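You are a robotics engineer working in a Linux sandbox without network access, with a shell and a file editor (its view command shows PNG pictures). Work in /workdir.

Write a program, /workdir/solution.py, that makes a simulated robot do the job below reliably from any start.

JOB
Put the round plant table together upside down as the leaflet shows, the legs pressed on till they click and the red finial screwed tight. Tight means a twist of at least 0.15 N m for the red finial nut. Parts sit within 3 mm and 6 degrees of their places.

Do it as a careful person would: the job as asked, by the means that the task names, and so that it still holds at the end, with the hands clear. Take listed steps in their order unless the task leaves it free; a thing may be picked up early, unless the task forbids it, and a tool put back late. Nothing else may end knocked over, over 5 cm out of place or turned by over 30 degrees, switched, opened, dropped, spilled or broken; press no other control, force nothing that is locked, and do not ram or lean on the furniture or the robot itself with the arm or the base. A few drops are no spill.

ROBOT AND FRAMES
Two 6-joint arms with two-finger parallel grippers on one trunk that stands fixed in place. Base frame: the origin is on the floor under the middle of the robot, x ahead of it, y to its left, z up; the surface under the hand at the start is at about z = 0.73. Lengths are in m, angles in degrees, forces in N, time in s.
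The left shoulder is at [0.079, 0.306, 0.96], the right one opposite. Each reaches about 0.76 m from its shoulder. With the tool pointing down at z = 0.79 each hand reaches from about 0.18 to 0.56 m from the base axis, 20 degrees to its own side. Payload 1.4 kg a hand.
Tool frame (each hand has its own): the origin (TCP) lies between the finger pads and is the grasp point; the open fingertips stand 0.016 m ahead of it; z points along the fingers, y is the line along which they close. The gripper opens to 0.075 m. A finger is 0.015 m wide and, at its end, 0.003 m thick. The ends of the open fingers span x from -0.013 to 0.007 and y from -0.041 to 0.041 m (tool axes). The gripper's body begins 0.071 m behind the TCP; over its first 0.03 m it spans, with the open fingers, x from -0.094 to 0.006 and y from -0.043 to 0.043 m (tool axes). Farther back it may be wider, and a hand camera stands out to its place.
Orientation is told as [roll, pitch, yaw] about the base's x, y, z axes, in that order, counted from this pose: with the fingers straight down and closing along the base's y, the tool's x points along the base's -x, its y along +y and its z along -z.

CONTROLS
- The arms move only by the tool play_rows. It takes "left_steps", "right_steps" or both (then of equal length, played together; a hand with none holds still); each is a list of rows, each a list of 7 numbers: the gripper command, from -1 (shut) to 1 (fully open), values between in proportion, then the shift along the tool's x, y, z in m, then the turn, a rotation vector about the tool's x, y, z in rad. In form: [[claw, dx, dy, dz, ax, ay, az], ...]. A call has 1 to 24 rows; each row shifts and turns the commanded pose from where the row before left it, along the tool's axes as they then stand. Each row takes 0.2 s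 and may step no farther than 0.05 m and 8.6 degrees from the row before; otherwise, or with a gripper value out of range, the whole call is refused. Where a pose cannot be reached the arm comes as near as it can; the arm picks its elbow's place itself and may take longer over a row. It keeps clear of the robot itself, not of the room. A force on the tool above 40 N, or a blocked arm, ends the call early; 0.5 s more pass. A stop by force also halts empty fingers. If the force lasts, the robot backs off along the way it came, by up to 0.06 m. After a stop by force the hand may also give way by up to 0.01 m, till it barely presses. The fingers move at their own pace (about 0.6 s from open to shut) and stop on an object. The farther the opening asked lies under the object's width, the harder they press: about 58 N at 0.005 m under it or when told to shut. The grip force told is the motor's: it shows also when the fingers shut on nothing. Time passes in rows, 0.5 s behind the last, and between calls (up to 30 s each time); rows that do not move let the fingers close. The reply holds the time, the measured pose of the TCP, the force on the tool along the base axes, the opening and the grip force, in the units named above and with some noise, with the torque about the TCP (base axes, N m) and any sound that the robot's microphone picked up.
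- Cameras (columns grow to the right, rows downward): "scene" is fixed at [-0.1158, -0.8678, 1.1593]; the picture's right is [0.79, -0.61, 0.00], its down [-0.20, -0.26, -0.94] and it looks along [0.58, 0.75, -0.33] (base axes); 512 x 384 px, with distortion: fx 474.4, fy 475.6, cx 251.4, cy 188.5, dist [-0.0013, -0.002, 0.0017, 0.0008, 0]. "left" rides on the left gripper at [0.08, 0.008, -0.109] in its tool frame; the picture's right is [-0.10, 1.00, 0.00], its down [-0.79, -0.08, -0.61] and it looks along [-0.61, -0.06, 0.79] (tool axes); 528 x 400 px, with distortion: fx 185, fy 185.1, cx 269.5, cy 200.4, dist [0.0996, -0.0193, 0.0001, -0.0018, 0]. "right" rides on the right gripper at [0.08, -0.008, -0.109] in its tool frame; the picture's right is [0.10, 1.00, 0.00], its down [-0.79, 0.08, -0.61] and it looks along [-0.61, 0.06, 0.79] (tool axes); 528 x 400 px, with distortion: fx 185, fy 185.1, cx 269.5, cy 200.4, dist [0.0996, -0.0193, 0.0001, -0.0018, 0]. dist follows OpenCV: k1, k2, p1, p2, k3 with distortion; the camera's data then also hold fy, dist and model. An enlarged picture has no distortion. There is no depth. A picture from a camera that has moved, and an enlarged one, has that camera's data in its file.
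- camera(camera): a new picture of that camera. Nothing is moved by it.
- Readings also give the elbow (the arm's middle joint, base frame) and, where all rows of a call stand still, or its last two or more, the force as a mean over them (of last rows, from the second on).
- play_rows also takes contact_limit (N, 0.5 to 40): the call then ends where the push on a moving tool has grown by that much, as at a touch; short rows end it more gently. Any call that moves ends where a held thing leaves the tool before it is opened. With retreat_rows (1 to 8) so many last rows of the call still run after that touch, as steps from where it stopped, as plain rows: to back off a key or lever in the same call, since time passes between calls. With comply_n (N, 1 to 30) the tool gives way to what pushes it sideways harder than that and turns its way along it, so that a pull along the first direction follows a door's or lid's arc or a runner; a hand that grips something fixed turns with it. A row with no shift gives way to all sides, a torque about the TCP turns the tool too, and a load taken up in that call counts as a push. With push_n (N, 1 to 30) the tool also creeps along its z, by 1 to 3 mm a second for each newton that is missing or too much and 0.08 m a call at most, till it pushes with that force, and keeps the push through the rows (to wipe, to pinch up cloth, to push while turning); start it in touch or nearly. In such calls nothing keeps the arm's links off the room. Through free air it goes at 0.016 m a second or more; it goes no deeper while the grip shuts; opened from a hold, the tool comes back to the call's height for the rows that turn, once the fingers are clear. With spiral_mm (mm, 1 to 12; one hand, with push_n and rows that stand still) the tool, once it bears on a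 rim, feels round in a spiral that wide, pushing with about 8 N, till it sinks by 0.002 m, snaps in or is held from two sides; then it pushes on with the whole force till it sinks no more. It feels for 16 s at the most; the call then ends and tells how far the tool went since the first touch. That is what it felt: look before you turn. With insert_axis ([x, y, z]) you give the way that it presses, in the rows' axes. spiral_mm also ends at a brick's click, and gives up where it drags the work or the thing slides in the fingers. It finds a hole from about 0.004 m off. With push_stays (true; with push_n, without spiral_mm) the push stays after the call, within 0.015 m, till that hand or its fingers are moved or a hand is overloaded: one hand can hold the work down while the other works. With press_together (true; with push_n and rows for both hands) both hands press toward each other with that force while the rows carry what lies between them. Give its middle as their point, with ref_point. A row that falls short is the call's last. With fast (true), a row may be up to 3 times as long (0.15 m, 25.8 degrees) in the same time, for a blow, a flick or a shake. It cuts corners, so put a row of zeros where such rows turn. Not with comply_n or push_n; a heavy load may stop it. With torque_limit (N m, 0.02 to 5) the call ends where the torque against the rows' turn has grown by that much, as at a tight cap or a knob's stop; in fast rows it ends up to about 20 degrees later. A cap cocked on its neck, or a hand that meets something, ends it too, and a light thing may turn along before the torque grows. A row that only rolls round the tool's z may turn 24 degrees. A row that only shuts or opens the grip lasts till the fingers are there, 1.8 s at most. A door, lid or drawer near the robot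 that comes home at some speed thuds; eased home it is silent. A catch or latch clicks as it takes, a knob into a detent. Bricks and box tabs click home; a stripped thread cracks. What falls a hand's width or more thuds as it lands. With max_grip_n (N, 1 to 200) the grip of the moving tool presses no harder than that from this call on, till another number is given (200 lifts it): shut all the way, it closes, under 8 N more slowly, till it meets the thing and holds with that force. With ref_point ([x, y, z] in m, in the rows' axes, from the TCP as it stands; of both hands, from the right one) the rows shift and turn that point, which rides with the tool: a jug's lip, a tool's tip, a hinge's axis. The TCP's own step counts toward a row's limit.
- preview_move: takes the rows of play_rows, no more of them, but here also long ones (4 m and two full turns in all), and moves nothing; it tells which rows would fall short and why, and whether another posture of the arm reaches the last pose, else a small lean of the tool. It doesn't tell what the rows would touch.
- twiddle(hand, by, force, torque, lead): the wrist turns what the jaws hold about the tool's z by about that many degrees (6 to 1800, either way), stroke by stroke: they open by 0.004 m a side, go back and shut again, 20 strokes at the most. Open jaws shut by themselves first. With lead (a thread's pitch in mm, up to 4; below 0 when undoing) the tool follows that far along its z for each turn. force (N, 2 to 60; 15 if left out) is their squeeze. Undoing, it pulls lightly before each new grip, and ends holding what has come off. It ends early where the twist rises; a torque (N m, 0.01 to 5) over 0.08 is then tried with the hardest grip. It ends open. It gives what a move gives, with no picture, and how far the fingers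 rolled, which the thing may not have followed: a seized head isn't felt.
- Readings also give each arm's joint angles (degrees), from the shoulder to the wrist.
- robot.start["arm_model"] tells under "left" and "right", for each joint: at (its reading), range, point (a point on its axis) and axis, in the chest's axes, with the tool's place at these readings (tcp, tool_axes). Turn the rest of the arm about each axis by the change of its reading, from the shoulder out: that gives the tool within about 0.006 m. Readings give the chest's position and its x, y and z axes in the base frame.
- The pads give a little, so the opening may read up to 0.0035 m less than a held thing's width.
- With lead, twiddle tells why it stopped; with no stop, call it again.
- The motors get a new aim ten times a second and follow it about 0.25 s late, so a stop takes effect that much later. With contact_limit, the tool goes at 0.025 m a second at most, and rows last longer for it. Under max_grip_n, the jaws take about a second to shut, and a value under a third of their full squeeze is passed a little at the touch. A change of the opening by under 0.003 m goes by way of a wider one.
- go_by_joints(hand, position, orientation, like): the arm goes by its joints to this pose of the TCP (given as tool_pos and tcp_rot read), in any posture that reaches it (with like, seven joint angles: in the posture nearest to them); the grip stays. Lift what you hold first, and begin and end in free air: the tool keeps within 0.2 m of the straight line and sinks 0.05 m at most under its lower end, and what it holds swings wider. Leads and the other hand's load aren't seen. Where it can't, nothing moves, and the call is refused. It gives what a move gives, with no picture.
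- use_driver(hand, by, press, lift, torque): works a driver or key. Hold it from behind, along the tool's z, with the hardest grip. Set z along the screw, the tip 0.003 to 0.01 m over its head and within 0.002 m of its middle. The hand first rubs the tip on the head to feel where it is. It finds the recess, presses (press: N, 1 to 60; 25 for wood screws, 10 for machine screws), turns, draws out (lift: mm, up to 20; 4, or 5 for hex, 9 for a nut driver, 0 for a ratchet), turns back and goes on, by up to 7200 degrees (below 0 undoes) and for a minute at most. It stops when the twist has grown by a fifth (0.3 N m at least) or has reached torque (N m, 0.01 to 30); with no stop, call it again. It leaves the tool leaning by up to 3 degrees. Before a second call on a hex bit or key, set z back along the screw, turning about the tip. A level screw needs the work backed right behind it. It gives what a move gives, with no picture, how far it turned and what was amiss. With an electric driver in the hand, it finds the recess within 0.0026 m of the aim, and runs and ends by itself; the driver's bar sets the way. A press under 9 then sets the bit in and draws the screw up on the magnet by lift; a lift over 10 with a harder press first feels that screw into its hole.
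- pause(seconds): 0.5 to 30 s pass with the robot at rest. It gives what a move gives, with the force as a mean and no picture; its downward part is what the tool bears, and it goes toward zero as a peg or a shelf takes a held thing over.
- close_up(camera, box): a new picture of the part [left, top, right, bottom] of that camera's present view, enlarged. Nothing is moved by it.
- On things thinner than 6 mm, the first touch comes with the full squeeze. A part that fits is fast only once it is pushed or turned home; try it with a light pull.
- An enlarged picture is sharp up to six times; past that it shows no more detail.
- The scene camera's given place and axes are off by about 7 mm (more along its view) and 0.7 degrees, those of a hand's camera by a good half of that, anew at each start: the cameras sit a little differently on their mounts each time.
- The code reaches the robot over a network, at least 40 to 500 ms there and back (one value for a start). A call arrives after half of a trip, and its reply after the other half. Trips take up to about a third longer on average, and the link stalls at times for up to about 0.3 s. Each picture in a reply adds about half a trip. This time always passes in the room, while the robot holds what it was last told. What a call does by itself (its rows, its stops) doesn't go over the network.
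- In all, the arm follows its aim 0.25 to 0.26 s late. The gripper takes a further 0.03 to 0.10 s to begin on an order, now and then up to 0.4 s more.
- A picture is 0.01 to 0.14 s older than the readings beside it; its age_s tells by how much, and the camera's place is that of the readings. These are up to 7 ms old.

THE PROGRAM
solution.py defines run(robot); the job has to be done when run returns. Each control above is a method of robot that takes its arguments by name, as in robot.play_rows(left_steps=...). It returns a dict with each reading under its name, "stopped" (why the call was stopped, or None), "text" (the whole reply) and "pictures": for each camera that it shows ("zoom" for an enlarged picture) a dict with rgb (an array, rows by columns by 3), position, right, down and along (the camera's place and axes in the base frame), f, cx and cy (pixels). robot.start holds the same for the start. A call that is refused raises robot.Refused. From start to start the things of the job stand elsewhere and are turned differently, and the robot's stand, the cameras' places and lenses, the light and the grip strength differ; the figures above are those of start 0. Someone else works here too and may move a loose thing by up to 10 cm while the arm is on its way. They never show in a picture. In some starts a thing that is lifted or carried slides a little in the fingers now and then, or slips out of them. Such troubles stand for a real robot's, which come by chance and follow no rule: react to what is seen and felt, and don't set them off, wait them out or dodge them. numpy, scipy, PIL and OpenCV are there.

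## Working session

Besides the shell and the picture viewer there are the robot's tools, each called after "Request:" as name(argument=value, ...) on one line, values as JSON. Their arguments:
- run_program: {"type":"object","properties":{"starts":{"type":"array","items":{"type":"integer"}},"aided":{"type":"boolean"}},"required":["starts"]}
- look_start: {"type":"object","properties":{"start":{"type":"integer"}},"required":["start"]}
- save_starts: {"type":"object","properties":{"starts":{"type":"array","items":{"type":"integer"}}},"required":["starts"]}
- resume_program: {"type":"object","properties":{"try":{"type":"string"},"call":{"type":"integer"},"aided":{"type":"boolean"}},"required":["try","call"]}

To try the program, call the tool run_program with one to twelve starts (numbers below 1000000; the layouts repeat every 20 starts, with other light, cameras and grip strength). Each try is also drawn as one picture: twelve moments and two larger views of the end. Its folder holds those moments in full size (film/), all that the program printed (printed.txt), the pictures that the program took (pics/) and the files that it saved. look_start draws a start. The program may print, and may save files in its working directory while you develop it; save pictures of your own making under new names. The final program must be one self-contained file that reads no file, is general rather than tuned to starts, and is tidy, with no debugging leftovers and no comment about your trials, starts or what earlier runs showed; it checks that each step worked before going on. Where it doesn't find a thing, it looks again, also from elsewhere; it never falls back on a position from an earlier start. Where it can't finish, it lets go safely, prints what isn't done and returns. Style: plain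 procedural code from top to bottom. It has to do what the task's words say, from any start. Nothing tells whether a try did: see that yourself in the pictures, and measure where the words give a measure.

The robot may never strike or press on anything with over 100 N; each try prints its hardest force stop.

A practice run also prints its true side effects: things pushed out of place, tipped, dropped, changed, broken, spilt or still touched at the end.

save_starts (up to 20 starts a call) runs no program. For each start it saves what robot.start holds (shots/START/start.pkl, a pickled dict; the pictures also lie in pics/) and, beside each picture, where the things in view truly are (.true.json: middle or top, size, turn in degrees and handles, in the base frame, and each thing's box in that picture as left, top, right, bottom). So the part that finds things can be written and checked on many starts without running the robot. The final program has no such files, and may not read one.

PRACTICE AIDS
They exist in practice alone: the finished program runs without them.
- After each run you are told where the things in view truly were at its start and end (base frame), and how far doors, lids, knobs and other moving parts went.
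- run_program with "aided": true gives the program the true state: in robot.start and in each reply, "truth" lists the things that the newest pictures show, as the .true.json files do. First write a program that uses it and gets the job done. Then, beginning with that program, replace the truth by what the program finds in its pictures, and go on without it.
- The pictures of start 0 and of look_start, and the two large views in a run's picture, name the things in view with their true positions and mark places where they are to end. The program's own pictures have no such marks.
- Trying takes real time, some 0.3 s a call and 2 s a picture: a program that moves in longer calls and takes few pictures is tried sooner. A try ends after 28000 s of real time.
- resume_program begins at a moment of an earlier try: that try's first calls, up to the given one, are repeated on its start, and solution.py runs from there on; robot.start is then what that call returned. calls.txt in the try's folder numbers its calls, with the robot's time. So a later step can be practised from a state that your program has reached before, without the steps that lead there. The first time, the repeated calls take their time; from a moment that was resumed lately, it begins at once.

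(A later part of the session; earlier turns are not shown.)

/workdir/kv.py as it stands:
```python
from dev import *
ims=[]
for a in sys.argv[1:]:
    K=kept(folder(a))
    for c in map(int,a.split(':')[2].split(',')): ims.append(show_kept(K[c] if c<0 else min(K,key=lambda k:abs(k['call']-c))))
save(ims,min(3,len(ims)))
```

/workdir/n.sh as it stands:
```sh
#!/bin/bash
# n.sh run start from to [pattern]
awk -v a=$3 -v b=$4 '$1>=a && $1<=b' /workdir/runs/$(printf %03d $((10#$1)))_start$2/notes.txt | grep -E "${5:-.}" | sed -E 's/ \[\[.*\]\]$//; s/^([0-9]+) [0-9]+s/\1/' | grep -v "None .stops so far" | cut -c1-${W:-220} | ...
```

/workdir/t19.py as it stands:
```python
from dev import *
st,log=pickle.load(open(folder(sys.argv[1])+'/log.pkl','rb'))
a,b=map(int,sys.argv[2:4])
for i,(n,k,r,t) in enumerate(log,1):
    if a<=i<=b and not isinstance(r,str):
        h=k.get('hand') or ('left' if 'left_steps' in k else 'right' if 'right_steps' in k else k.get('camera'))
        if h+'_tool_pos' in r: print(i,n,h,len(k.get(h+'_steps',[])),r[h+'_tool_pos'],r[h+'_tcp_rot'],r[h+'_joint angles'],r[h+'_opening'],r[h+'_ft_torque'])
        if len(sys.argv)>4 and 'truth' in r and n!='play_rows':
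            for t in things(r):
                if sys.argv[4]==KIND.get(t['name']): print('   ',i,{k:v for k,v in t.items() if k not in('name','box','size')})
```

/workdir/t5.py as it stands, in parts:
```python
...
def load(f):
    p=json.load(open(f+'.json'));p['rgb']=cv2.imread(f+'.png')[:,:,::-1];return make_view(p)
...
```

View /workdir/v/m.png

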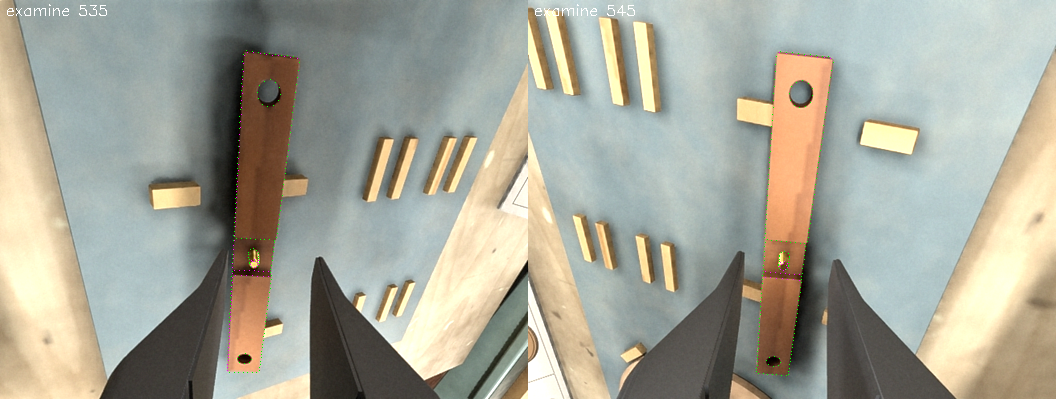

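```bash
cd /workdir; export OMP_NUM_THREADS=1; sed -i "s/r\[h+'_opening'\],r\[h+'_ft_torque'\])/r[h+'_opening'],r[h+'_wrist_force'])/" t19.py; python3 t19.py 22:74 535 541 lower | cut -c1-200; python3 - <<'E'
import pickle,numpy as np
st,log=pickle.load(open('/workdir/runs/022_start74/log.pkl','rb'))
for i in (536,537,538,539,540): print(i,(np.array(log[i-1][1]['right_steps'])[:,1:]*[1e3,1e3,1e3,57.3,57.3,57.3]).round(1).tolist())
E
```

```text
    535 {'centre': [0.347, -0.337, 0.753], 'yaw': 90.0, 'tilt': 25, 'foot_top_z': [0.739, 0.766]}
536 play_rows right 5 [0.3344, -0.3056, 0.7904] [26.0, -0.7, -87.0] [-14.2, 6.0, 0.0, 156.5, -7.6, 83.2, 74.1] 0.0361 [-2.1, -1.2, 1.1]
537 play_rows right 1 [0.3331, -0.307, 0.7892] [25.5, -0.8, -87.2] [-14.4, 6.1, 0.0, 156.3, -7.2, 83.4, 74.1] 0.0361 [-0.4, 0.7, 0.0]
538 play_rows right 1 [0.3325, -0.3098, 0.7888] [25.3, -0.7, -87.7] [-15.1, 6.2, 0.0, 156.2, -6.9, 83.3, 73.9] 0.0361 [-1.6, 1.3, 0.4]
539 play_rows right 1 [0.3309, -0.309, 0.7877] [24.9, -0.6, -87.4] [-15.0, 6.4, 0.0, 156.2, -6.7, 83.2, 73.7] 0.0361 [-1.1, 1.1, -1.7]
540 play_rows right 4 [0.3327, -0.3064, 0.7675] [24.3, -0.7, -87.1] [-14.2, 13.1, 0.0, 156.4, -13.0, 83.6, 74.1] 0.0361 [-1.2, -0.1, 1.9]
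541 go_by_joints right 0 [0.3327, -0.3065, 0.7675] [24.3, -0.7, -87.1] [-14.2, 13.1, 0.0, 156.4, -13.0, 83.6, 74.1] 0.0361 [0.0, 0.3, 1.7]
    541 {'centre': [0.346, -0.337, 0.752], 'yaw': 90.0, 'tilt': 23, 'foot_top_z': [0.739, 0.766]}
536 [[-2.2, 2.4, 11.2, 1.1, -0.3, 0.0], [-1.9, 1.8, 12.0, 1.1, -0.3, 0.0], [0.6, -0.8, 9.4, 1.2, -0.1, 0.1], [0.8, -1.1, 9.7, 1.2, -0.1, 0.1], [0.0, -0.0, 0.0, 0.0, 0.0, 0.0]]
537 [[0.1, -6.4, 0.0, 1.5, 0.0, -0.0]]
538 [[-2.9, -1.8, -0.3, 0.2, 0.3, 0.5]]
539 [[3.7, -0.7, 0.1, 0.1, 0.5, -0.7]]
540 [[-0.2, -2.5, 7.3, 0.1, -0.3, 0.1], [-0.1, -2.7, 7.1, 0.1, -0.3, 0.1], [0.7, -0.3, 9.8, -0.3, -0.4, 0.1], [0.0, 0.0, 0.0, 0.0, 0.0, 0.0]]
```

```bash
cd /workdir; export OMP_NUM_THREADS=1; grep -E "^(30|4[0-9]|103|11.|12.) .*plan" runs/022_start74/notes.txt; H=26 W=150 ./n.sh 22 74 30 103 'examine|closed|grip|press|final'
```

```text
30 47s plan rail 2.07 4 [[right 12 1.02] [right 14 1.05]]
41 72s plan rail 1.45 1 [[right 17 1.45]]
103 158s plan rail 3.28 3 [[right 15 1.27] [right 0 1] [right 0 1]]
113 171s plan rail 2.01 2 [[right 0 1.01] [right 0 1]]
124 187s plan rail 1 1 [[right 1 1]]
30 examine rail <576.2 31.7 743.2 yaw 0.7 tilt 91.3> -> rail <569.0 25.3 735.6 yaw 77.5 tilt 90.2> True 0.894 175 0.893 0 1 2 [0.0904 0.0904 0.174 0.6
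35 examine rail <253.2 -341.4 737.6 yaw 127.8 tilt 14.9> -> rail <252.6 -339.1 740.0 yaw 128.9 tilt 15.1> True 0.847 59.3 0.944 0.00704 1 0 [1.11 1.11
39 closed 12.2 57.6 [-1.5 0.7 -0.8|0.17 0.31 0.03]
41 grip [-0.7 -0.2 0.2|-0.30 -2.17 0.08] 0.851 [0.833 0.833 0.835 0.834 0.829 0.823] 63.8 12.2
41 grip purchase 148 False
46 grip [-0.0 0.0 0.1|0.07 0.00 -0.16] 0.911 [1.08] 74.7 12.2
50 press 4 (-0.0 -0.0 -1.0) [(3.9 1.2 10.8) (3.5 1.2 11.1)] (-0.8 -0.1 5.5)
51 press 6 (0.0 0.0 -1.0) [(1.6 2.8 10.6) (1.4 2.8 11.1)] (0.4 -0.6 4.9)
54 grip [0.1 -0.0 -0.2|0.00 0.31 -0.09] 0.914 [1.04] 74.9 12.2
58 press 4 (-0.0 -0.0 -1.0) [(1.8 3.2 10.8) (1.4 3.2 11.3)] (0.9 -0.7 4.8)
59 press 6 (0.0 0.0 -1.0) [(4.5 3.6 10.4) (4.6 3.6 11.4)] (-2.4 0.6 2.6)
61 grip [0.2 0.0 -0.3|-0.02 0.42 -0.11] 0.909 [1.06] 81.8 12.2
63 press 4 (-0.0 -0.0 -1.0) [(4.1 1.7 11.1) (4.2 1.7 12.0)] (0.8 0.1 2.5)
64 press 6 (0.0 0.0 -1.0) [(0.7 3.4 10.4) (0.6 3.4 11.2)] (-3.7 0.2 4.4)
66 grip [0.1 -0.0 -0.2|0.02 0.27 -0.02] 0.909 [1.07] 88.1 12.2
69 press 4 (-0.0 -0.0 -1.0) [(1.8 3.8 10.9) (1.5 3.8 11.7)] (-0.3 -0.6 4.9)
70 press 6 (0.0 0.0 -1.0) [(2.5 2.9 10.6) (2.4 2.8 11.5)] (0.2 1.1 5.1)
72 grip [0.1 -0.0 -0.1|0.02 0.14 -0.05] 0.906 [1.1] 87.9 12.2
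76 press 4 (-0.0 -0.0 -1.0) [(3.3 1.7 11.2) (3.1 1.7 11.7)] (0.7 -1.7 6.2)
77 press 6 (0.0 0.0 -1.0) [(5.3 3.7 11.1) (5.2 3.7 12.2)] (1.0 0.2 4.8)
79 grip [0.1 -0.0 -0.2|-0.01 0.21 -0.02] 0.908 [1.07] 89 12.2
83 press 4 (-0.0 -0.0 -1.0) [(-0.2 0.9 3.7) (0.0 0.9 3.7)] (2.2 0.0 4.4)
84 press 0 (-0.0 -0.0 -5.0) [(-0.5 1.0 1.9) (-1.0 1.0 1.9)] (0.9 0.4 7.7)
85 press 0 (-0.0 0.0 -7.0) [(-1.5 1.2 0.3) (-1.6 1.2 1.0)] (-1.1 -0.8 8.9)
86 press 0 (-0.0 0.0 -10.0) [(-2.2 0.4 0.2) (-2.1 0.4 0.9)] (0.0 0.6 7.5)
88 grip [0.1 -0.0 -0.2|0.03 0.18 -0.02] 0.91 [1.05] 89.2 12.2
```

```bash
cd /workdir; export OMP_NUM_THREADS=1; W=150 ./n.sh 22 74 42 56 'home|locate|top' ; W=150 ./n.sh 22 74 84 103 'final|press|top'; python3 t19.py 22:74 48 51| cut -c1-200; python3 - <<'E'
import pickle,numpy as np
st,log=pickle.load(open('/workdir/runs/022_start74/log.pkl','rb'))
for i in (49,50): print(i,(np.array(log[i-1][1]['right_steps'])[:,1:]*[1e3,1e3,1e3,57.3,57.3,57.3]).round(1).tolist())
E
python3 t19.py 22:74 88 88 rail | cut -c1-200;python3 kv.py 22:74:46,88
```

```text
43 locate right [-2.4 -2.9 -2.0|0.17 0.65 0.17] 0.905 362 0.523
43 top [-0.1 -0.0 0.0|-0.00 0.00 -0.08] [-0.1 -0.0 9.0|-0.00 0.00 -0.08] 0.893 184
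44   home 0 (2.7 0.2 4.4) 1.32
45   home 1 (0.2 0.1 -0.5) 0.121
46 locate right [-1.6 -0.9 -1.3|-0.04 -0.05 0.01] 0.9 150 0.293
46 top [0.1 -0.0 0.0|-0.00 -0.00 -0.00] [0.0 -0.0 9.0|-0.00 -0.00 -0.08] 0.892 83.8
46   home 0 (-3.1 -1.4 1.7) 6.25
47   home 1 (-1.4 -0.5 -0.8) 1.6
48   home 2 (-1.8 -0.5 -1.6) 1.8
49   home 3 (-1.0 -0.4 -0.6) 0.941
52   home 0 (-4.0 1.2 -2.4) 1.23
53   home 1 (0.4 1.9 -1.0) 0.524
54 locate right [0.2 0.1 -0.4|0.03 -0.04 -0.09] 0.896 152 0.278
54 top [0.1 -0.0 0.0|-0.00 -0.00 0.02] [0.1 -0.0 9.0|-0.00 -0.00 -0.06] 0.884 82.2
54   home 0 (-1.2 1.6 2.2) 4.36
55   home 1 (1.8 -4.2 0.0) 6.67
56   home 2 (0.7 -0.3 0.0) 1.19
84 press 0 (-0.0 -0.0 -5.0) [(-0.5 1.0 1.9) (-1.0 1.0 1.9)] (0.9 0.4 7.7)
85 press 0 (-0.0 0.0 -7.0) [(-1.5 1.2 0.3) (-1.6 1.2 1.0)] (-1.1 -0.8 8.9)
86 press 0 (-0.0 0.0 -10.0) [(-2.2 0.4 0.2) (-2.1 0.4 0.9)] (0.0 0.6 7.5)
88 top [0.0 -0.0 0.0|-0.00 -0.00 0.02] [0.3 -0.0 9.0|-0.00 -0.00 -0.08] 0.908 97.2
88 final rail [(-0.4 2.0 2.8) (-0.2 2.0 4.2)]
90 top [0.0 -0.0 0.0|-0.00 -0.00 -0.04] [0.3 -0.1 9.0|-0.00 -0.00 -0.13] 0.894 93
96 press 4 (-0.0 -0.0 -1.0) [(2.2 1.4 11.1) (2.1 1.4 12.1)] (-0.1 -1.0 5.8)
97 press 6 (0.0 0.0 -1.0) [(4.4 3.8 10.9) (4.5 3.8 12.0)] (-2.4 -0.7 3.6)
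99 top [0.0 -0.0 0.0|-0.00 -0.00 0.05] [0.4 -0.1 9.0|-0.00 -0.00 -0.08] 0.89 94.3
101 press 4 (-0.0 -0.0 -1.0) [(1.9 2.7 11.4) (1.6 2.7 11.8)] (1.0 -0.6 6.2)
102 press 6 (0.0 0.0 -1.0) [(2.7 4.0 10.7) (2.8 4.0 11.7)] (-0.2 -1.1 4.9)
48 play_rows right 1 [0.4618, -0.0827, 0.798] [2.3, 19.0, -87.3] [16.9, 42.6, 0.0, 94.9, 35.3, 72.2, 105.7] 0.0122 [-2.3, -1.3, 0.5]
49 play_rows right 1 [0.4629, -0.0821, 0.7992] [2.4, 19.0, -87.7] [16.9, 42.5, 0.0, 94.9, 35.3, 72.3, 106.2] 0.0122 [1.7, 0.3, -1.8]
50 play_rows right 6 [0.4648, -0.0814, 0.797] [3.5, 19.2, -86.5] [16.9, 42.7, 0.0, 95.1, 34.0, 72.3, 105.3] 0.0122 [-0.8, -0.1, 5.5]
51 play_rows right 15 [0.4621, -0.0798, 0.7969] [2.8, 19.4, -86.9] [17.2, 42.7, 0.0, 95.2, 34.4, 71.9, 105.8] 0.0122 [0.4, -0.6, 4.9]
49 [[4.1, 5.4, -9.8, -1.5, 0.3, -0.2]]
50 [[-6.1, -6.3, 11.4, 1.8, -0.6, 0.6], [-1.0, -0.9, 2.0, 0.3, -0.1, 0.1], [-1.0, -0.9, 2.0, 0.3, -0.1, 0.1], [0.0, 0.0, 0.0, 0.0, 0.0, 0.0], [-1.7, 0.2, 3.3, -0.9, -0.6, -1.2], [-3.4, -2.7, 4.0, 0.5, -0.7, 0.2]]
    88 {'centre': [0.588, -0.108, 0.736], 'yaw': -83.0, 'tilt': 90, 'foot_top_z': [0.73, 0.743]}
    88 {'centre': [0.465, -0.089, 0.772], 'yaw': 89.0, 'tilt': 2, 'foot_top_z': [0.755, 0.788]}
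    88 {'centre': [0.583, 0.021, 0.736], 'yaw': 77.0, 'tilt': 90, 'foot_top_z': [0.73, 0.743]}
    88 {'centre': [0.579, -0.495, 0.736], 'yaw': -98.0, 'tilt': 90, 'foot_top_z': [0.73, 0.743]}
```

View /workdir/v/m.png

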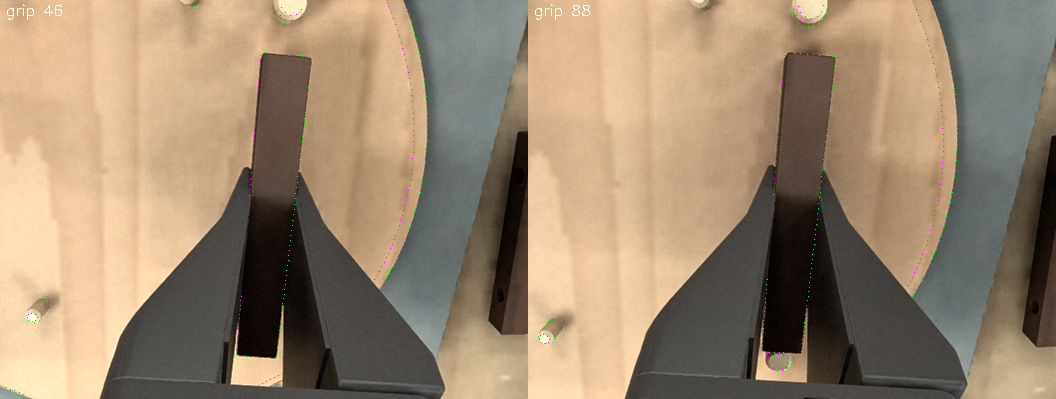

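```bash
cd /workdir && ls && wc -l src/*.py main.py && cat mk.sh && cat main.py && cat src/y_dev.py
```

```text
W.pkl
build.py
dev.py
e1.py
e2.py
e3.py
e4.py
e5.py
e6.py
e7.py
ed.py
exam.pkl
grid.py
kin.py
kv.py
m1.py
m10.py
m11.py
m12.py
m2.py
m3.py
m4.py
m5.py
m6.py
m7.py
m8.py
m9.py
main.py
mk.sh
mont.py
n.sh
pics
resume.txt
rs.sh
runs
shots
solution.py
src
src_013
src_017
src_018
src_020
src_022
start0
t1.py
t10.py
t11.py
t12.py
t13.py
t14.py
t15.py
t16.py
t17.py
t18.py
t19.py
t2.py
t20.py
t21.py
t22.py
t23.py
t24.py
t25.py
t26.py
t27.py
t28.py
t29.py
t3.py
t30.py
t31.py
t32.py
t33.py
t34.py
t35.py
t36.py
t37.py
t38.py
t39.py
t4.py
t40.py
t41.py
t42.py
t5.py
t6.py
t7.py
t8.py
t9.py
tab.py
v
x13.pkl
   213 src/a_geom.py
   115 src/b_shapes.py
   156 src/c_vision.py
   389 src/d_arm.py
   167 src/e_look.py
   298 src/f_find.py
   228 src/g_plan.py
   159 src/h_watch.py
   478 src/i_work.py
    56 src/y_dev.py
    17 main.py
  2276 total
#!/bin/bash
# usage: mk.sh main.py
cat /workdir/src/[a-y]_*.py $1 > /workdir/solution.py
python3 -m pyflakes /workdir/solution.py 2>/dev/null | head; python3 -c "import ast;ast.parse(open('/workdir/solution.py').read())"


def job(robot):
    world = make_world(robot)
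    try:
        get_bearings(world)
        for arm in world['arms'].values():
            reset_aim(world, arm)
        search(world, KIT)
        assemble(world)
        clear_hands(world)
    except Setback as setback:
        print('Giving up:', setback)
    print('Not done: ' + ', '.join(still_to_do(world)) if still_to_do(world) else 'The table is put together.')

def run(robot):
    dev_run(job, robot)


# DEVBLOCK
import pickle, time, traceback
NOTES = []
CLOCK = [0.0, 0]
ECHO = [False]
def fmt(a):
    if isinstance(a, np.ndarray):
        if a.shape == (6,): return '[%.1f %.1f %.1f|%.2f %.2f %.2f]' % (*(a[:3] / MM), *(a[3:] / DEG))
        if a.shape == (3,): return '(%.1f %.1f %.1f)' % tuple(a / MM)
        if a.shape == (4, 4): return '<%.1f %.1f %.1f yaw %.1f tilt %.1f>' % (*(a[:3, 3] / MM), np.arctan2(a[1, 0], a[0, 0]) / DEG, np.arccos(np.clip(a[2, 2], -1, 1)) / DEG)
        return np.array2string(a, precision=3, suppress_small=True)
    if isinstance(a, (float, np.floating)): return '%.3g' % a
    if isinstance(a, (list, tuple)): return '[' + ' '.join(fmt(b) for b in a) + ']'
    return str(a)
def note(*a):
    line = '%d %.0fs ' % (CLOCK[1], CLOCK[0]) + ' '.join(fmt(b) for b in a)
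    NOTES.append(line)
    if ECHO[0]: print(line)
class Recorder:
    def __init__(self, robot):
        self.robot, self.start, self.Refused, self.log = robot, robot.start, robot.Refused, []
    def __getattr__(self, name):
        def call(**k):
            t = time.time()
            try:
                r = getattr(self.robot, name)(**k)
            except self.Refused as e:
                self.log.append((name, k, str(e), 0)); note('REFUSED', name, e); raise
            self.log.append((name, k, dict(r, pictures={c: {k: v for k, v in p.items() if k != 'rgb'} for c, p in r['pictures'].items()}), time.time() - t))
            CLOCK[0] = r.get('clock', CLOCK[0]); CLOCK[1] = len(self.log)
            extra = [l for l in r['text'].split('\n') if not l.startswith(('clock', 'left_', 'right_', 'chest', 'stops so', 'taken', 'left joints', 'right joints')) and 'times; it has' not in l]
            if extra or r['stopped']: note('TEXT', name, r['stopped'], extra)
            return r
        return call
def dev_run(job, robot):
    rec = Recorder(robot); t = time.time(); c = time.process_time()
    try:
        job(rec)
    except Exception:
        print(traceback.format_exc()[-900:])
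    print('calls', len(rec.log), 'pics', sum(n in ('camera', 'close_up') for n, *_ in rec.log), 'real %.0f cpu %.0f' % (time.time() - t, time.process_time() - c), 'MB', __import__('resource').getrusage(0).ru_maxrss // 1024)
    open('notes.txt', 'w').write('\n'.join(NOTES) + '\n')
    pickle.dump(KEPT, open('kept.pkl', 'wb'))
    slim = lambda r: r if isinstance(r, str) else dict(r, pictures={c: {k: v for k, v in p.items() if k != 'rgb'} for c, p in r['pictures'].items()})
    pickle.dump((rec.start, [(n, k, slim(r), t) for n, k, r, t in rec.log]), open('log.pkl', 'wb'))
KEPT = []
def keep(world, tag, view, **more):
    v = dict(view, rgb=cv2.imencode('.png', view['rgb'].astype(np.uint8))[1]); v.pop('maps', None)
    KEPT.append(dict(tag=tag, call=CLOCK[1], view=v, scenery=[dict(b) for b in scenery(world)], gains=dict(world['gains']), **more))
def checkpoint(world):
    pickle.dump(dict(world, robot=None, lenses={k: dict(v, rgb=None) for k, v in world['lenses'].items()}, views=[]), open('world_%d.pkl' % CLOCK[1], 'wb'))
def restore(robot, path):
    world = pickle.load(open(path, 'rb')); world['robot'] = robot
    return world
```

```bash
cd /workdir && cat src/i_work.py
```

```text
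# --------------------------------------------------------------------------------------------- taking and leaving parts

# How far a held part commonly shifts and turns in the fingers, along the tool's axes.
CREEP = np.array([1, 0.4, 1]) * MM, np.array([0.7, 2, 0.7]) * DEG


def park(world, arm):
    """Takes an arm out of the way, to its own side."""
    goal = np.array([55 * arm['side'], 0, 10, 80, 0, 0]) * DEG
    if length(goal - arm['angles']) > 5 * DEG:
        travel(world, arm, goal)


def held_part(arm):
    return dict(arm['held'], T=hand_pose(arm) @ arm['grip'])


def measure_grip(world, arm, view, shift, tilt):
    """Measures how the held part sits between the fingers.

    Since it was last known it has likely moved by no more than shift and tilt; a farther slide needs plainer evidence.
    """
    hand, part = hand_pose(arm), held_part(arm)
    small, axes = part['kind'] in SMALL, np.kron(np.eye(2), hand[:3, :3])
    pivot = pose(middle_of(part) if small else apply(hand, PINCH), hand[:3, :3])
    bare, fits = dict(view, hands=hand_bodies(hand, arm['opening'])), []
    # How large a small part looks tells too little of how far off it is.
    ray = unit(pivot[:3, 3] - view['T'][:3, 3])
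    rolled = [(3, way * lean) for lean in range(50, 180, 25) for way in (-1, 1) if small]
    for widening, lean in [(1, 0), (3, 0), (3, -12), (3, 12), (4, -25), (4, 25)] + rolled:
        information = axes @ spread(shift * [widening, 1, widening], tilt * widening) @ axes.T
        information[:3, :3] += small * np.outer(ray, ray) / (0.18 * max(shift) * widening) ** 2
        steps = search_steps(resolution(view, pivot[:3, 3]) * widening * (max(shift) + max(tilt) * 0.04) / MM)
        guess = dict(part, T=pivot @ pose(rotation=turn(lean * DEG * Y)) @ inverse(pivot) @ part['T'])
        fit = fit_pose([bare], [guess], scenery(world), pivot, information, steps[:1] + steps)
        fit = judge(world, [bare], {**part, **fit, 'T': fit['T'] @ inverse(pivot) @ guess['T']}, scenery(world))
        slid, swung = length(twist_between(pivot, fit['T'] @ inverse(part['T']) @ pivot).reshape(2, 3))
        doubt = min(0.07, 6 * slid + 0.3 * swung) + (15 if small else 4) * slid + 0.04 * swung
        fits.append(dict(fit, merit=fit['merit'] - 0.15 * fit['holes'] - doubt))
        if max(fit['share'] - fit['spill'] for fit in fits) > (0.87 if len(fits) < 6 else 0.8) and len(fits) <= 6:
            break
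    best = max(fits, key=lambda fit: fit['merit'])
    note('grip', twist_between(np.eye(4), inverse(pivot) @ best['T'] @ inverse(part['T']) @ pivot), best['share'], [f['merit'] for f in fits], best['count'], arm['opening'] / MM)  # DEV
    keep(world, 'grip', bare, part=part, best=best, hand=hand, opening=arm['opening'], shift=shift, tilt=tilt)  # DEV
    if best['share'] > 0.4:
        arm['grip'] = inverse(hand) @ best['T']


def back_off(world, arm, way):
    """Moves the hand by as much of this way as the arm can reach."""
    for share in (1, 0.7, 0.4):
        T = shifted(hand_pose(arm), share * way)
        if room_in_joints(posture_for(arm, T)) > 0:
            return glide(world, arm, T)


def let_go(world, arm, opening):
    """Eases the arm, opens the fingers and draws them back."""
    if arm['held']:
        arm['held']['T'], arm['held'] = held_part(arm)['T'], None
    ease(world, arm, opening)
    back_off(world, arm, -STAND_OFF * hand_pose(arm)[:3, 2])


def approach(world, arm, part, step):
    """Brings the fingers just short of a loose part; tells the tool's pose, or None if it lies otherwise than planned."""
    before, kind = part['T'], part['kind']
    park(world, other_arm(world, arm))
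    world['tried'].append(step['tool'])
    travel(world, arm, reach(arm, step['tool'] @ pose(-STAND_OFF * Z)), step['opening'])
    observe(world, arm)
    if not examine(world, arm, part) or part['kind'] != kind:
        review(world, part)
        raise Setback('the %s is not seen where it was' % kind)
    if kind in ROUND:
        part['T'] = pose(part['T'][:3, 3], swing(before[:3, 2], part['T'][:3, 2]) @ before[:3, :3])
    tool = part['T'] @ inverse(before) @ step['tool']
    change = twist_between(step['tool'], tool)
    if length(change[:3]) > 0.008 or length(change[3:]) > 6 * DEG or room_in_joints(posture_for(arm, tool)) < 0:
        world['tried'].pop()
        return None
    x, y, z = apply(inverse(tool), points_of(part)).T
    short = 0.02 - z[(np.abs(x + 0.005) < 0.012) & (np.abs(y) > 0.4 * step['width'])].min(initial=-0.002)
    glide(world, arm, tool @ pose(-(short + 0.002) * Z))
    home_in(world, arm, tool @ pose(-short * Z), [PINCH], (1.6, 6), 3, tool[:3, 2] / -tool[2, 2])
    return tool


def take(world, arm, part, step):
    """Picks a loose part up, unless a close look shows that it lies otherwise than the step was planned for."""
    tool = approach(world, arm, part, step)
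    if tool is None:
        return
    # Where the pads have little purchase, the fingers go on till they rest on what is in their way.
    scant = purchase(part, tool[None], np.array([step['width']]))[0] < 45
    deep = tool @ pose(1.5 * MM * Z * (scant and room_in_joints(posture_for(arm, tool @ pose(2 * MM * Z))) > 0))
    glide(world, arm, deep @ pose(-MM * Z), pace=0.01)
    if home_in(world, arm, deep, [PINCH], (2.5, 1.8), 3) > 2.2:
        let_go(world, arm, step['opening'])
        raise Setback('the fingers do not get down to the %s' % part['kind'])
    set_fingers(world, arm, 0)
    note('closed', arm['opening'] / MM, arm['squeeze'], twist_between(tool, hand_pose(arm)))  # DEV
    if not -5 * MM < arm['opening'] - step['width'] < 4 * MM + 0.02 * step['skew']:
        let_go(world, arm, max(step['opening'], arm['opening'] + 0.01))
        raise Setback('the fingers missed the %s' % part['kind'])
    offset = apply(inverse(hand_pose(arm)) @ tool, PINCH) - PINCH
    arm.update(held=part, grip=shifted(step['grip'], offset * [1, 0, 1]))
    world['tried'] = []
    drop_views(world)
    back_off(world, arm, LIFT * Z)
    view = look(world, arm['name'], surroundings(held_part(arm), 0.012))
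    measure_grip(world, arm, view, np.array([2, 0.7, 2]) * MM, np.array([2, 3, 2]) * DEG + 0.2 * step['skew'])
    part['ill held'] = purchase(dict(part, T=arm['grip']), np.eye(4)[None], np.array([step['width']]))[0] < 25
    note('grip purchase', purchase(dict(part, T=arm['grip']), np.eye(4)[None], np.array([step['width']]))[0], scant)  # DEV


def set_down(world, arm, T, opening):
    """Leaves the held part on the felt, at T."""
    travel(world, arm, reach(arm, shifted(T, 0.03 * Z) @ inverse(arm['grip'])))
    observe(world, arm)
    measure_grip(world, arm, look(world, arm['name'], surroundings(held_part(arm), 0.012)), *CREEP)
    tool = T @ inverse(arm['grip'])
    tool[2, 3] += max(0, BENCH_Z + BOARD_HEIGHT - apply(tool, carried_points(arm))[:, 2].min())
    glide(world, arm, shifted(tool, 0.006 * Z))
    home_in(world, arm, shifted(tool, 0.003 * Z), [PINCH], (1.5, 2), 2)
    bear(world, arm, [reach(arm, shifted(tool, height * MM * Z)) for height in (1, -1, -3)], 0, PINCH)
    let_go(world, arm, opening)
    drop_views(world)


def put_away(world, arm):
    """Leaves the held part anywhere on the bare felt, as near to a resting pose as its grip allows."""
    opening, spots = arm['opening'] + 0.014, np.array(free_spots(world, arm['held'], 200)) @ inverse(arm['grip'])
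    park(world, other_arm(world, arm))
    for tilt in sorted(np.arange(-90, 91, 10) * DEG, key=abs):
        tools = spots @ pose(rotation=turn(tilt * Y))
        tools[:, 2, 3] += BENCH_Z + BOARD_HEIGHT - spread_out(tools, carried_points(arm))[..., 2].min(1)
        tools = tools[np.isfinite(strain(arm, tools))]
        costs = strain(arm, tools) + crowding(arm, pose(2 * MM * Z) @ tools, opening, [], scenery(world))
        if np.isfinite(costs).any():
            return set_down(world, arm, tools[costs.argmin()] @ arm['grip'], opening)
    raise Setback('there is no room to put the %s down' % arm['held']['kind'])


def empty_hands(world):
    for arm in world['arms'].values():
        if arm['held']:
            put_away(world, arm)


# ---------------------------------------------------------------------------------------------- joining the parts

# How far each part slides on over its dowels, tenons or stud.
ENTRY = dict(rail=10 * MM, leg=16 * MM, lower=21 * MM, upper=21 * MM, nut=1 * MM, foot=9 * MM)
MOUTHS = {kind: np.array([solid['middle'] for solid in SOLIDS[kind]
                          if solid['paint'] == PAINT['hole'] and solid['middle'][2] < MM]) for kind in KIT}


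def tool_over(world, arm, place, offset):
    """The hand's pose that holds its part at this offset from a place on the table's top."""
    return shifted(world['top']['T'] @ place, offset) @ inverse(arm['grip'])


def offsets_from(world, part, place):
    """How far the mouths of a part's holes are from where they belong."""
    return apply(part['T'], MOUTHS[part['kind']]) - apply(world['top']['T'] @ place, MOUTHS[part['kind']])


def sight(world, arm, place):
    """Finds the hand, the table and the held part in one close picture of the place."""
    around = ring(0.05, np.array([[-0.01], [0.02]]), np.arange(8) * np.pi / 4).reshape(-1, 3)
    view = look(world, arm['name'], np.vstack([apply(world['top']['T'] @ place, around), points_of(held_part(arm))]))
    if locate_hand(world, arm, [view]):
        locate_top(world, view)
    measure_grip(world, arm, view, *CREEP)


def stirring(count, force):
    """Level forces that go round, grow and end, to help a part find its way and slide on."""
    return ring(np.append(np.linspace(0.3, 1, count - 2), [0, 0]) * force, 0.0, np.arange(count) * 60 * DEG)


def press(world, arm, place, heights, forces, first=()):
    """Leads the held part through these heights over its place under these forces, and tells how high it stays."""
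    postures = [*first, *(reach(arm, tool_over(world, arm, place, height * Z)) for height in heights)]
    bear(world, arm, postures, forces, arm['grip'][:3, 3])
    note('press', heights[-1] / MM, forces[-1] * MM, list(offsets_from(world, held_part(arm), place)), arm['force'] * MM)  # DEV
    return offsets_from(world, held_part(arm), place)[:, 2].max()


def start_on(world, arm, place, aside):
    """Lines the held part up just over its dowels and dips it onto them; tells how high it then is."""
    kind, seat = arm['held']['kind'], (world['top']['T'] @ place)[:3, 3]
    entry, shoulder = ENTRY[kind], np.eye(6)[1]
    # A leg comes down outside its corner, since the rails' ends leave it next to no room.
    outside = (kind == 'leg') * 0.08 * (seat - world['top']['T'][:3, 3]) * [1, 1, 0]
    glide(world, arm, tool_over(world, arm, place, outside + (entry + 8 * MM) * Z))
    home_in(world, arm, tool_over(world, arm, place, outside + (entry + 7 * MM) * Z), apply(arm['grip'], MOUTHS[kind]), (4, 4), 3)
    sight(world, arm, place)
    # The dip is the shoulder's alone, which makes its way certain.
    motion = jacobian(joint_frames(arm, arm['angles']), seat + entry * Z)[:3] @ shoulder
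    way = motion / -motion[2]
    home_in(world, arm, tool_over(world, arm, place, aside + (entry - 0.5 * MM) * Z - 4 * MM * way),
            apply(arm['grip'], MOUTHS[kind]), (0.7, 3), 7, way)
    gap = offsets_from(world, held_part(arm), place)[:, 2].max() - entry
    dip = [arm['angles'] + shoulder * depth / -motion[2] for depth in np.linspace(0.3, 1, 3) * (gap + 3.5 * MM)]
    return press(world, arm, place, entry - np.array([5, 6]) * MM, np.array([0, 0, 0, 0, 0, -1])[:, None] * Z, dip + dip[-1:])


def seat(world, arm, place, aside):
    """One try at putting the held part on its dowels or tenons and pressing it home; tells if it then sits."""
    part, entry = arm['held'], ENTRY[arm['held']['kind']]
    height = start_on(world, arm, place, aside)
    if abs(height - entry) < 3.5 * MM:
        height = press(world, arm, place, [entry - 4 * MM] * 14, stirring(14, 2.2) - Z)
    if height > entry - 3.5 * MM:
        return False
    height = press(world, arm, place, [height / 2, 0, 0, 0], np.array([1, 3, 5, 5])[:, None] * -Z)
    for force in (7, 10):
        if 'clicked' in part if part['kind'] == 'leg' else height < 0.5 * MM:
            break
        height = press(world, arm, place, [0] * 10, stirring(10, 2) - force * Z)
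    if part['kind'] == 'leg':
        return 'clicked' in part
    ease(world, arm)
    sight(world, arm, place)
    note('final', part['kind'], list(offsets_from(world, held_part(arm), place)))  # DEV
    return length(offsets_from(world, held_part(arm), place) + 0.7 * MM * Z).max() < 2.8 * MM


def mount(world, arm, place):
    """Joins the held part to the table, aiming a little aside each time if it does not go on."""
    part = arm['held']
    away = unit((middle_of(held_part(arm)) - (hand_pose(arm) @ arm['mount'])[:3, 3]) * [1, 1, 0])
    for farther, across in np.array([(0, 0), (0, 0), (1.6, 0), (-1.6, 0), (0, 1.2), (0, -1.2), (3, 0), (-3, 0)]) * MM:
        aside = farther * away + across * np.cross(Z, away)
        try:
            if (start_nut if part['kind'] == 'nut' else seat)(world, arm, place, aside):
                return
        except Stop:
            if 'clicked' in part:
                return
    back_off(world, arm, LIFT * Z)
    part['ill held'] = part['kind'] != 'leg' or part['tries'] > 2
    raise Setback('the %s does not go on' % part['kind'])


def inspect(world, arm, newest):
    """Checks in a close picture that a part sits in its place, and its neighbours too; what doesn't is loose again."""
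    view = look(world, arm['name'], surroundings(newest, 0.05))
    if not locate_hand(world, arm, [view]):
        return
    locate_top(world, view)
    for part in landmarks(world)[2:]:
        if 'clicked' in part or 'turned' in part or distances([newest], points_of(part)).min() > 0.01:
            continue
        seated = fit_part(world, [view], part, spread(0.6 * MM, DEG), 0.002, without(scenery(world), part))
        note('confirm', part['kind'], part is newest, list(offsets_from(world, seated, part['place'])), seated['share'], seated['seen'])  # DEV
        keep(world, 'confirm', view, part=dict(part), best=seated) if part is newest else None  # DEV
        if seated['seen'] > 0.4 and seated['share'] < 0.7:
            free = measure_part(world, view, part)
            if free['share'] > max(0.7, seated['share'] + 0.2) and length(offsets_from(world, free, part['place'])).max() > 3 * MM:
                print('The %s is not in its place.' % part['kind'])
                part.update(free)
                del part['place']
            elif has_gone(world, view, part):
                forget(world, part)


# -------------------------------------------------------------------------------------------------- the finial nut

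THREAD = 6 * MM
PITCH = 1 * MM
TIGHT = 0.15
NUT_OPENING = 41 * MM


def spun(T, angle):
    """T turned clockwise about its own upright axis."""
    return T @ pose(rotation=turn(-angle * Z))


def stroke_for(world, arm, T, grip):
    """The pose from which the hand can turn a nut at T farthest with this grip, and how far that is."""
    starts = np.array([spun(T, angle) for angle in np.arange(0, 360, 15) * DEG])
    usable = strain(arm, starts @ inverse(grip)) < 1.0
    usable[usable] = np.isfinite(crowding(arm, starts[usable] @ inverse(grip), NUT_OPENING, [make_body('nut', T)], scenery(world)))
    runs = [len(list(itertools.takewhile(bool, np.roll(usable, -first)[:13]))) for first in range(24)]
    first = max(range(24), key=lambda first: runs[first] + 0.5 * usable[first - 1] + 0.4 * usable[(first + 13) % 24])
    return starts[first], (runs[first] - 1) * 15 * DEG


def arc(arm, T, first, last):
    """The postures that lead the hand round a nut at T, between these angles."""
    angles = np.linspace(first, last, 2 + int(abs(last - first) / (15.5 * DEG)))
    return [reach(arm, spun(T, angle) @ inverse(arm['grip'])) for angle in angles[1:]]


def wind(world, arm, T, first, last, push, **options):
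    """Turns the nut at T between these angles, unless the move is stopped; tells the angle reached."""
    try:
        bear(world, arm, arc(arm, T, first, last), -push * Z, arm['grip'][:3, 3], pace=0.045, **options)
    except Stop:
        return (first + last) / 2 + twist_between(hand_pose(arm) @ arm['grip'], spun(T, (first + last) / 2))[5]
    return last


def twist_felt(arm, T):
    return arm['torque'][2] + np.cross(hand_pose(arm)[:3, 3] - T[:3, 3], arm['force'])[2]


def start_nut(world, arm, place, aside):
    """One try at starting the held nut on its stud; tells if it then holds against a light push to either side."""
    if start_on(world, arm, place, aside) > ENTRY['nut'] + 3 * MM:
        return False
    T, span = stroke_for(world, arm, world['top']['T'] @ place, arm['grip'])
    wind(world, arm, T, 0, span, 3, torque_limit=0.3)
    posture, ends = arm['angles'], []
    for way in (1, -1):
        bear(world, arm, [posture] * 3, way * 1.5 * hand_pose(arm)[:3, 1], arm['grip'][:3, 3])
        ends.append(middle_of(held_part(arm)))
    note('final nut play', ends[0] - ends[1])  # DEV
    if length(ends[0] - ends[1]) < 5.5 * MM:
        bear(world, arm, [posture] * 3, 0, arm['grip'][:3, 3])
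        return True
    follow(world, arm, arc(arm, shifted(T, 3 * MM * Z), span, 0))
    return False


def grip_nut(world, arm, T):
    home_in(world, arm, T @ inverse(arm['grip']), [PINCH], (2, 2), 2)
    set_fingers(world, arm, 0)
    if not 21 * MM < arm['opening'] < 27 * MM:
        let_go(world, arm, NUT_OPENING)
        raise Setback('the fingers missed the nut')


def go_to_nut(world, T):
    """Brings the hand that can turn a nut at T farthest over it; tells the arm and its stroke."""
    grips = grips_on('nut')[0]
    grips = inverse(grips[np.isclose(spread_out(grips, PINCH[None])[:, 0, 2], 10.5 * MM) & (grips[:, 2, 2] < -0.75)])
    offers = [(arm, grip, *stroke_for(world, arm, T, grip)) for arm in world['arms'].values() for grip in grips]
    arm, grip, T, span = max(offers, key=lambda offer: offer[3] - offer[1][2, 2] - length(hand_pose(offer[0])[:3, 3] - T[:3, 3]))
    note('stroke', arm['name'], span / DEG, grip)  # DEV
    if span <= 0:
        raise Setback('no hand can turn the nut')
    park(world, other_arm(world, arm))
    travel(world, arm, reach(arm, T @ inverse(grip) @ pose(-0.04 * Z)), NUT_OPENING)
    locate_top(world, observe(world, arm))
    arm['grip'] = grip
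    return arm, T[:3, :3], span


def tighten(world, nut):
    """Screws the started nut down stroke by stroke; once it binds, by small steps till the twist is well past tight."""
    down = shifted(places_for('nut')[0], -THREAD * Z)
    arm, start, span = go_to_nut(world, world['top']['T'] @ down)
    glide(world, arm, pose(nut['T'][:3, 3], start) @ inverse(arm['grip']))
    # While the nut runs free, the twist that is felt is only the friction of the thread and of the joints.
    running, rises, angle, binds = nut.setdefault('running', [0.1]), [], 0, False
    while nut.setdefault('turned', 0) < 1.5 * 2 * np.pi * THREAD / PITCH:
        T = pose(nut['T'][:3, 3], start)
        if angle > span - 4 * DEG:
            ease(world, arm, NUT_OPENING)
            follow(world, arm, arc(arm, shifted(T, 2 * MM * Z), angle, 0), pace=0.045)
            angle = 0
        if arm['claw'] > -1:
            grip_nut(world, arm, T)
        before = angle
        if binds:
            # Bearing down keeps the table from turning along.
            angle = wind(world, arm, T, angle, angle + 4 * DEG, 7)
            rises.append(twist_felt(arm, T) - np.median(running))
            binds = len(rises) < 3 or max(rises[-3:]) > TIGHT / 2
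        else:
            angle = wind(world, arm, T, angle, span, 4, torque_limit=0.25)
            running, rises = running + [twist_felt(arm, T)] * int(angle == span), []
            binds = angle != span
        note('wind', angle / DEG, twist_felt(arm, T), inverse(T) @ hand_pose(arm) @ arm['grip'])  # DEV
        nut.update(turned=nut['turned'] + max(angle - before, 4 * DEG), running=running)
        nut['place'] = shifted(down, max(THREAD - PITCH * nut['turned'] / (2 * np.pi), 0) * Z)
        set_top(world, world['top']['T'])
        if len(rises) > 8 or sum(rises[-2:]) / 2 > 1.5 * TIGHT:
            break
    let_go(world, arm, NUT_OPENING)
    view = look(world, arm['name'], surroundings(nut, 0.04))
    locate_hand(world, arm, [view])
    locate_top(world, view)
    fit = fit_part(world, [view], nut, spread((0.5 * MM, 0.5 * MM, 2 * MM), DEG), 0.004, without(scenery(world), nut))
    note('final tight', rises, nut['turned'] / DEG, offsets_from(world, fit, down)[0], fit['share'])  # DEV
    keep(world, 'confirm', view, part=dict(nut), best=fit)  # DEV
    if sum(rises[-2:]) / 2 < TIGHT or offsets_from(world, fit, down)[0, 2] > 2 * MM:
        raise Setback('the nut is not down and tight')
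    nut['tight'] = True


# --------------------------------------------------------------------------------------------------- the whole job

def install(world, part):
    """Brings a loose part to its place, with as many changes of grip as that takes."""
    place = next_place(world, part)
    goal = world['top']['T'] @ place
    for _ in range(14):
        step = next_step(world, part, goal)
        if not step:
            empty_hands(world)
            raise Setback('no grip leads the %s to its place' % part['kind'])
        arm = step['arm']
        if not arm['held']:
            take(world, arm, part, step)
        elif step['T'] is not goal:
            set_down(world, arm, step['tool'] @ arm['grip'], step['opening'])
        else:
            T = stroke_for(world, arm, goal, arm['grip'])[0] if part['kind'] == 'nut' else step['tool'] @ arm['grip']
            place = level_pose(place @ inverse(goal) @ T, place[2, 3])
            travel(world, arm, reach(arm, tool_over(world, arm, place, LIFT * Z)))
            locate_top(world, observe(world, arm))
            mount(world, arm, place)
            part.update(place=place, T=world['top']['T'] @ place)
            arm['held'] = None
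            let_go(world, arm, step['opening'])
            return inspect(world, arm, part)
    raise Setback('the %s gets no nearer to its place' % part['kind'])


def still_to_do(world):
    """The steps that are left, in the leaflet's order: kinds of parts to put on, and the tightening."""
    built = [part['kind'] for part in world['parts'] if 'place' in part]
    built += ['tightening' for part in world['parts'] if 'tight' in part]
    order = ('rail', 'leg', 'lower', 'upper', 'nut', 'tightening', 'foot')
    return [kind for kind in order for _ in range(KIT.get(kind, 1) - built.count(kind))]


def choose_part(world, kind):
    """The part to go on with: one that is in hand, else the handiest of this kind that has given the least trouble."""
    for arm in world['arms'].values():
        if arm['held']:
            return arm['held']
    if missing_kinds(world):
        search(world, [kind])
    parts = [part for part in loose_parts(world) if part['kind'] == kind]
    if not parts:
        raise Setback('no %s is to be seen' % kind)
    return min(parts, key=lambda part: part.get('tries', 0) + min(length(middle_of(part) - arm['base'])
                                                                  for arm in world['arms'].values()))


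def assemble(world):
    """Works through the steps; after a setback it tries again, till too many have come without any headway."""
    setbacks, fewest = 0, len(still_to_do(world))
    while still_to_do(world) and setbacks < 7:
        kind = still_to_do(world)[0]
        try:
            checkpoint(world)  # DEV
            if kind == 'tightening':
                note('===== tighten')  # DEV
                tighten(world, next(part for part in world['parts'] if part['kind'] == 'nut'))
            else:
                part = choose_part(world, kind)
                note('=====', part['kind'], part['T'])  # DEV
                part['tries'] = part.get('tries', 0) + 1
                install(world, part)
        except Setback as setback:
            print('Setback:', setback)
            note('SETBACK', setback)  # DEV
        left = len(still_to_do(world))
        setbacks, fewest = (setbacks + 1) * (left >= fewest), min(left, fewest)


def clear_hands(world):
    """Puts down what is still held and takes both arms away from the work."""
    with suppress(Setback):
        empty_hands(world)
    for arm in world['arms'].values():
        with suppress(Setback):
            park(world, arm)
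```

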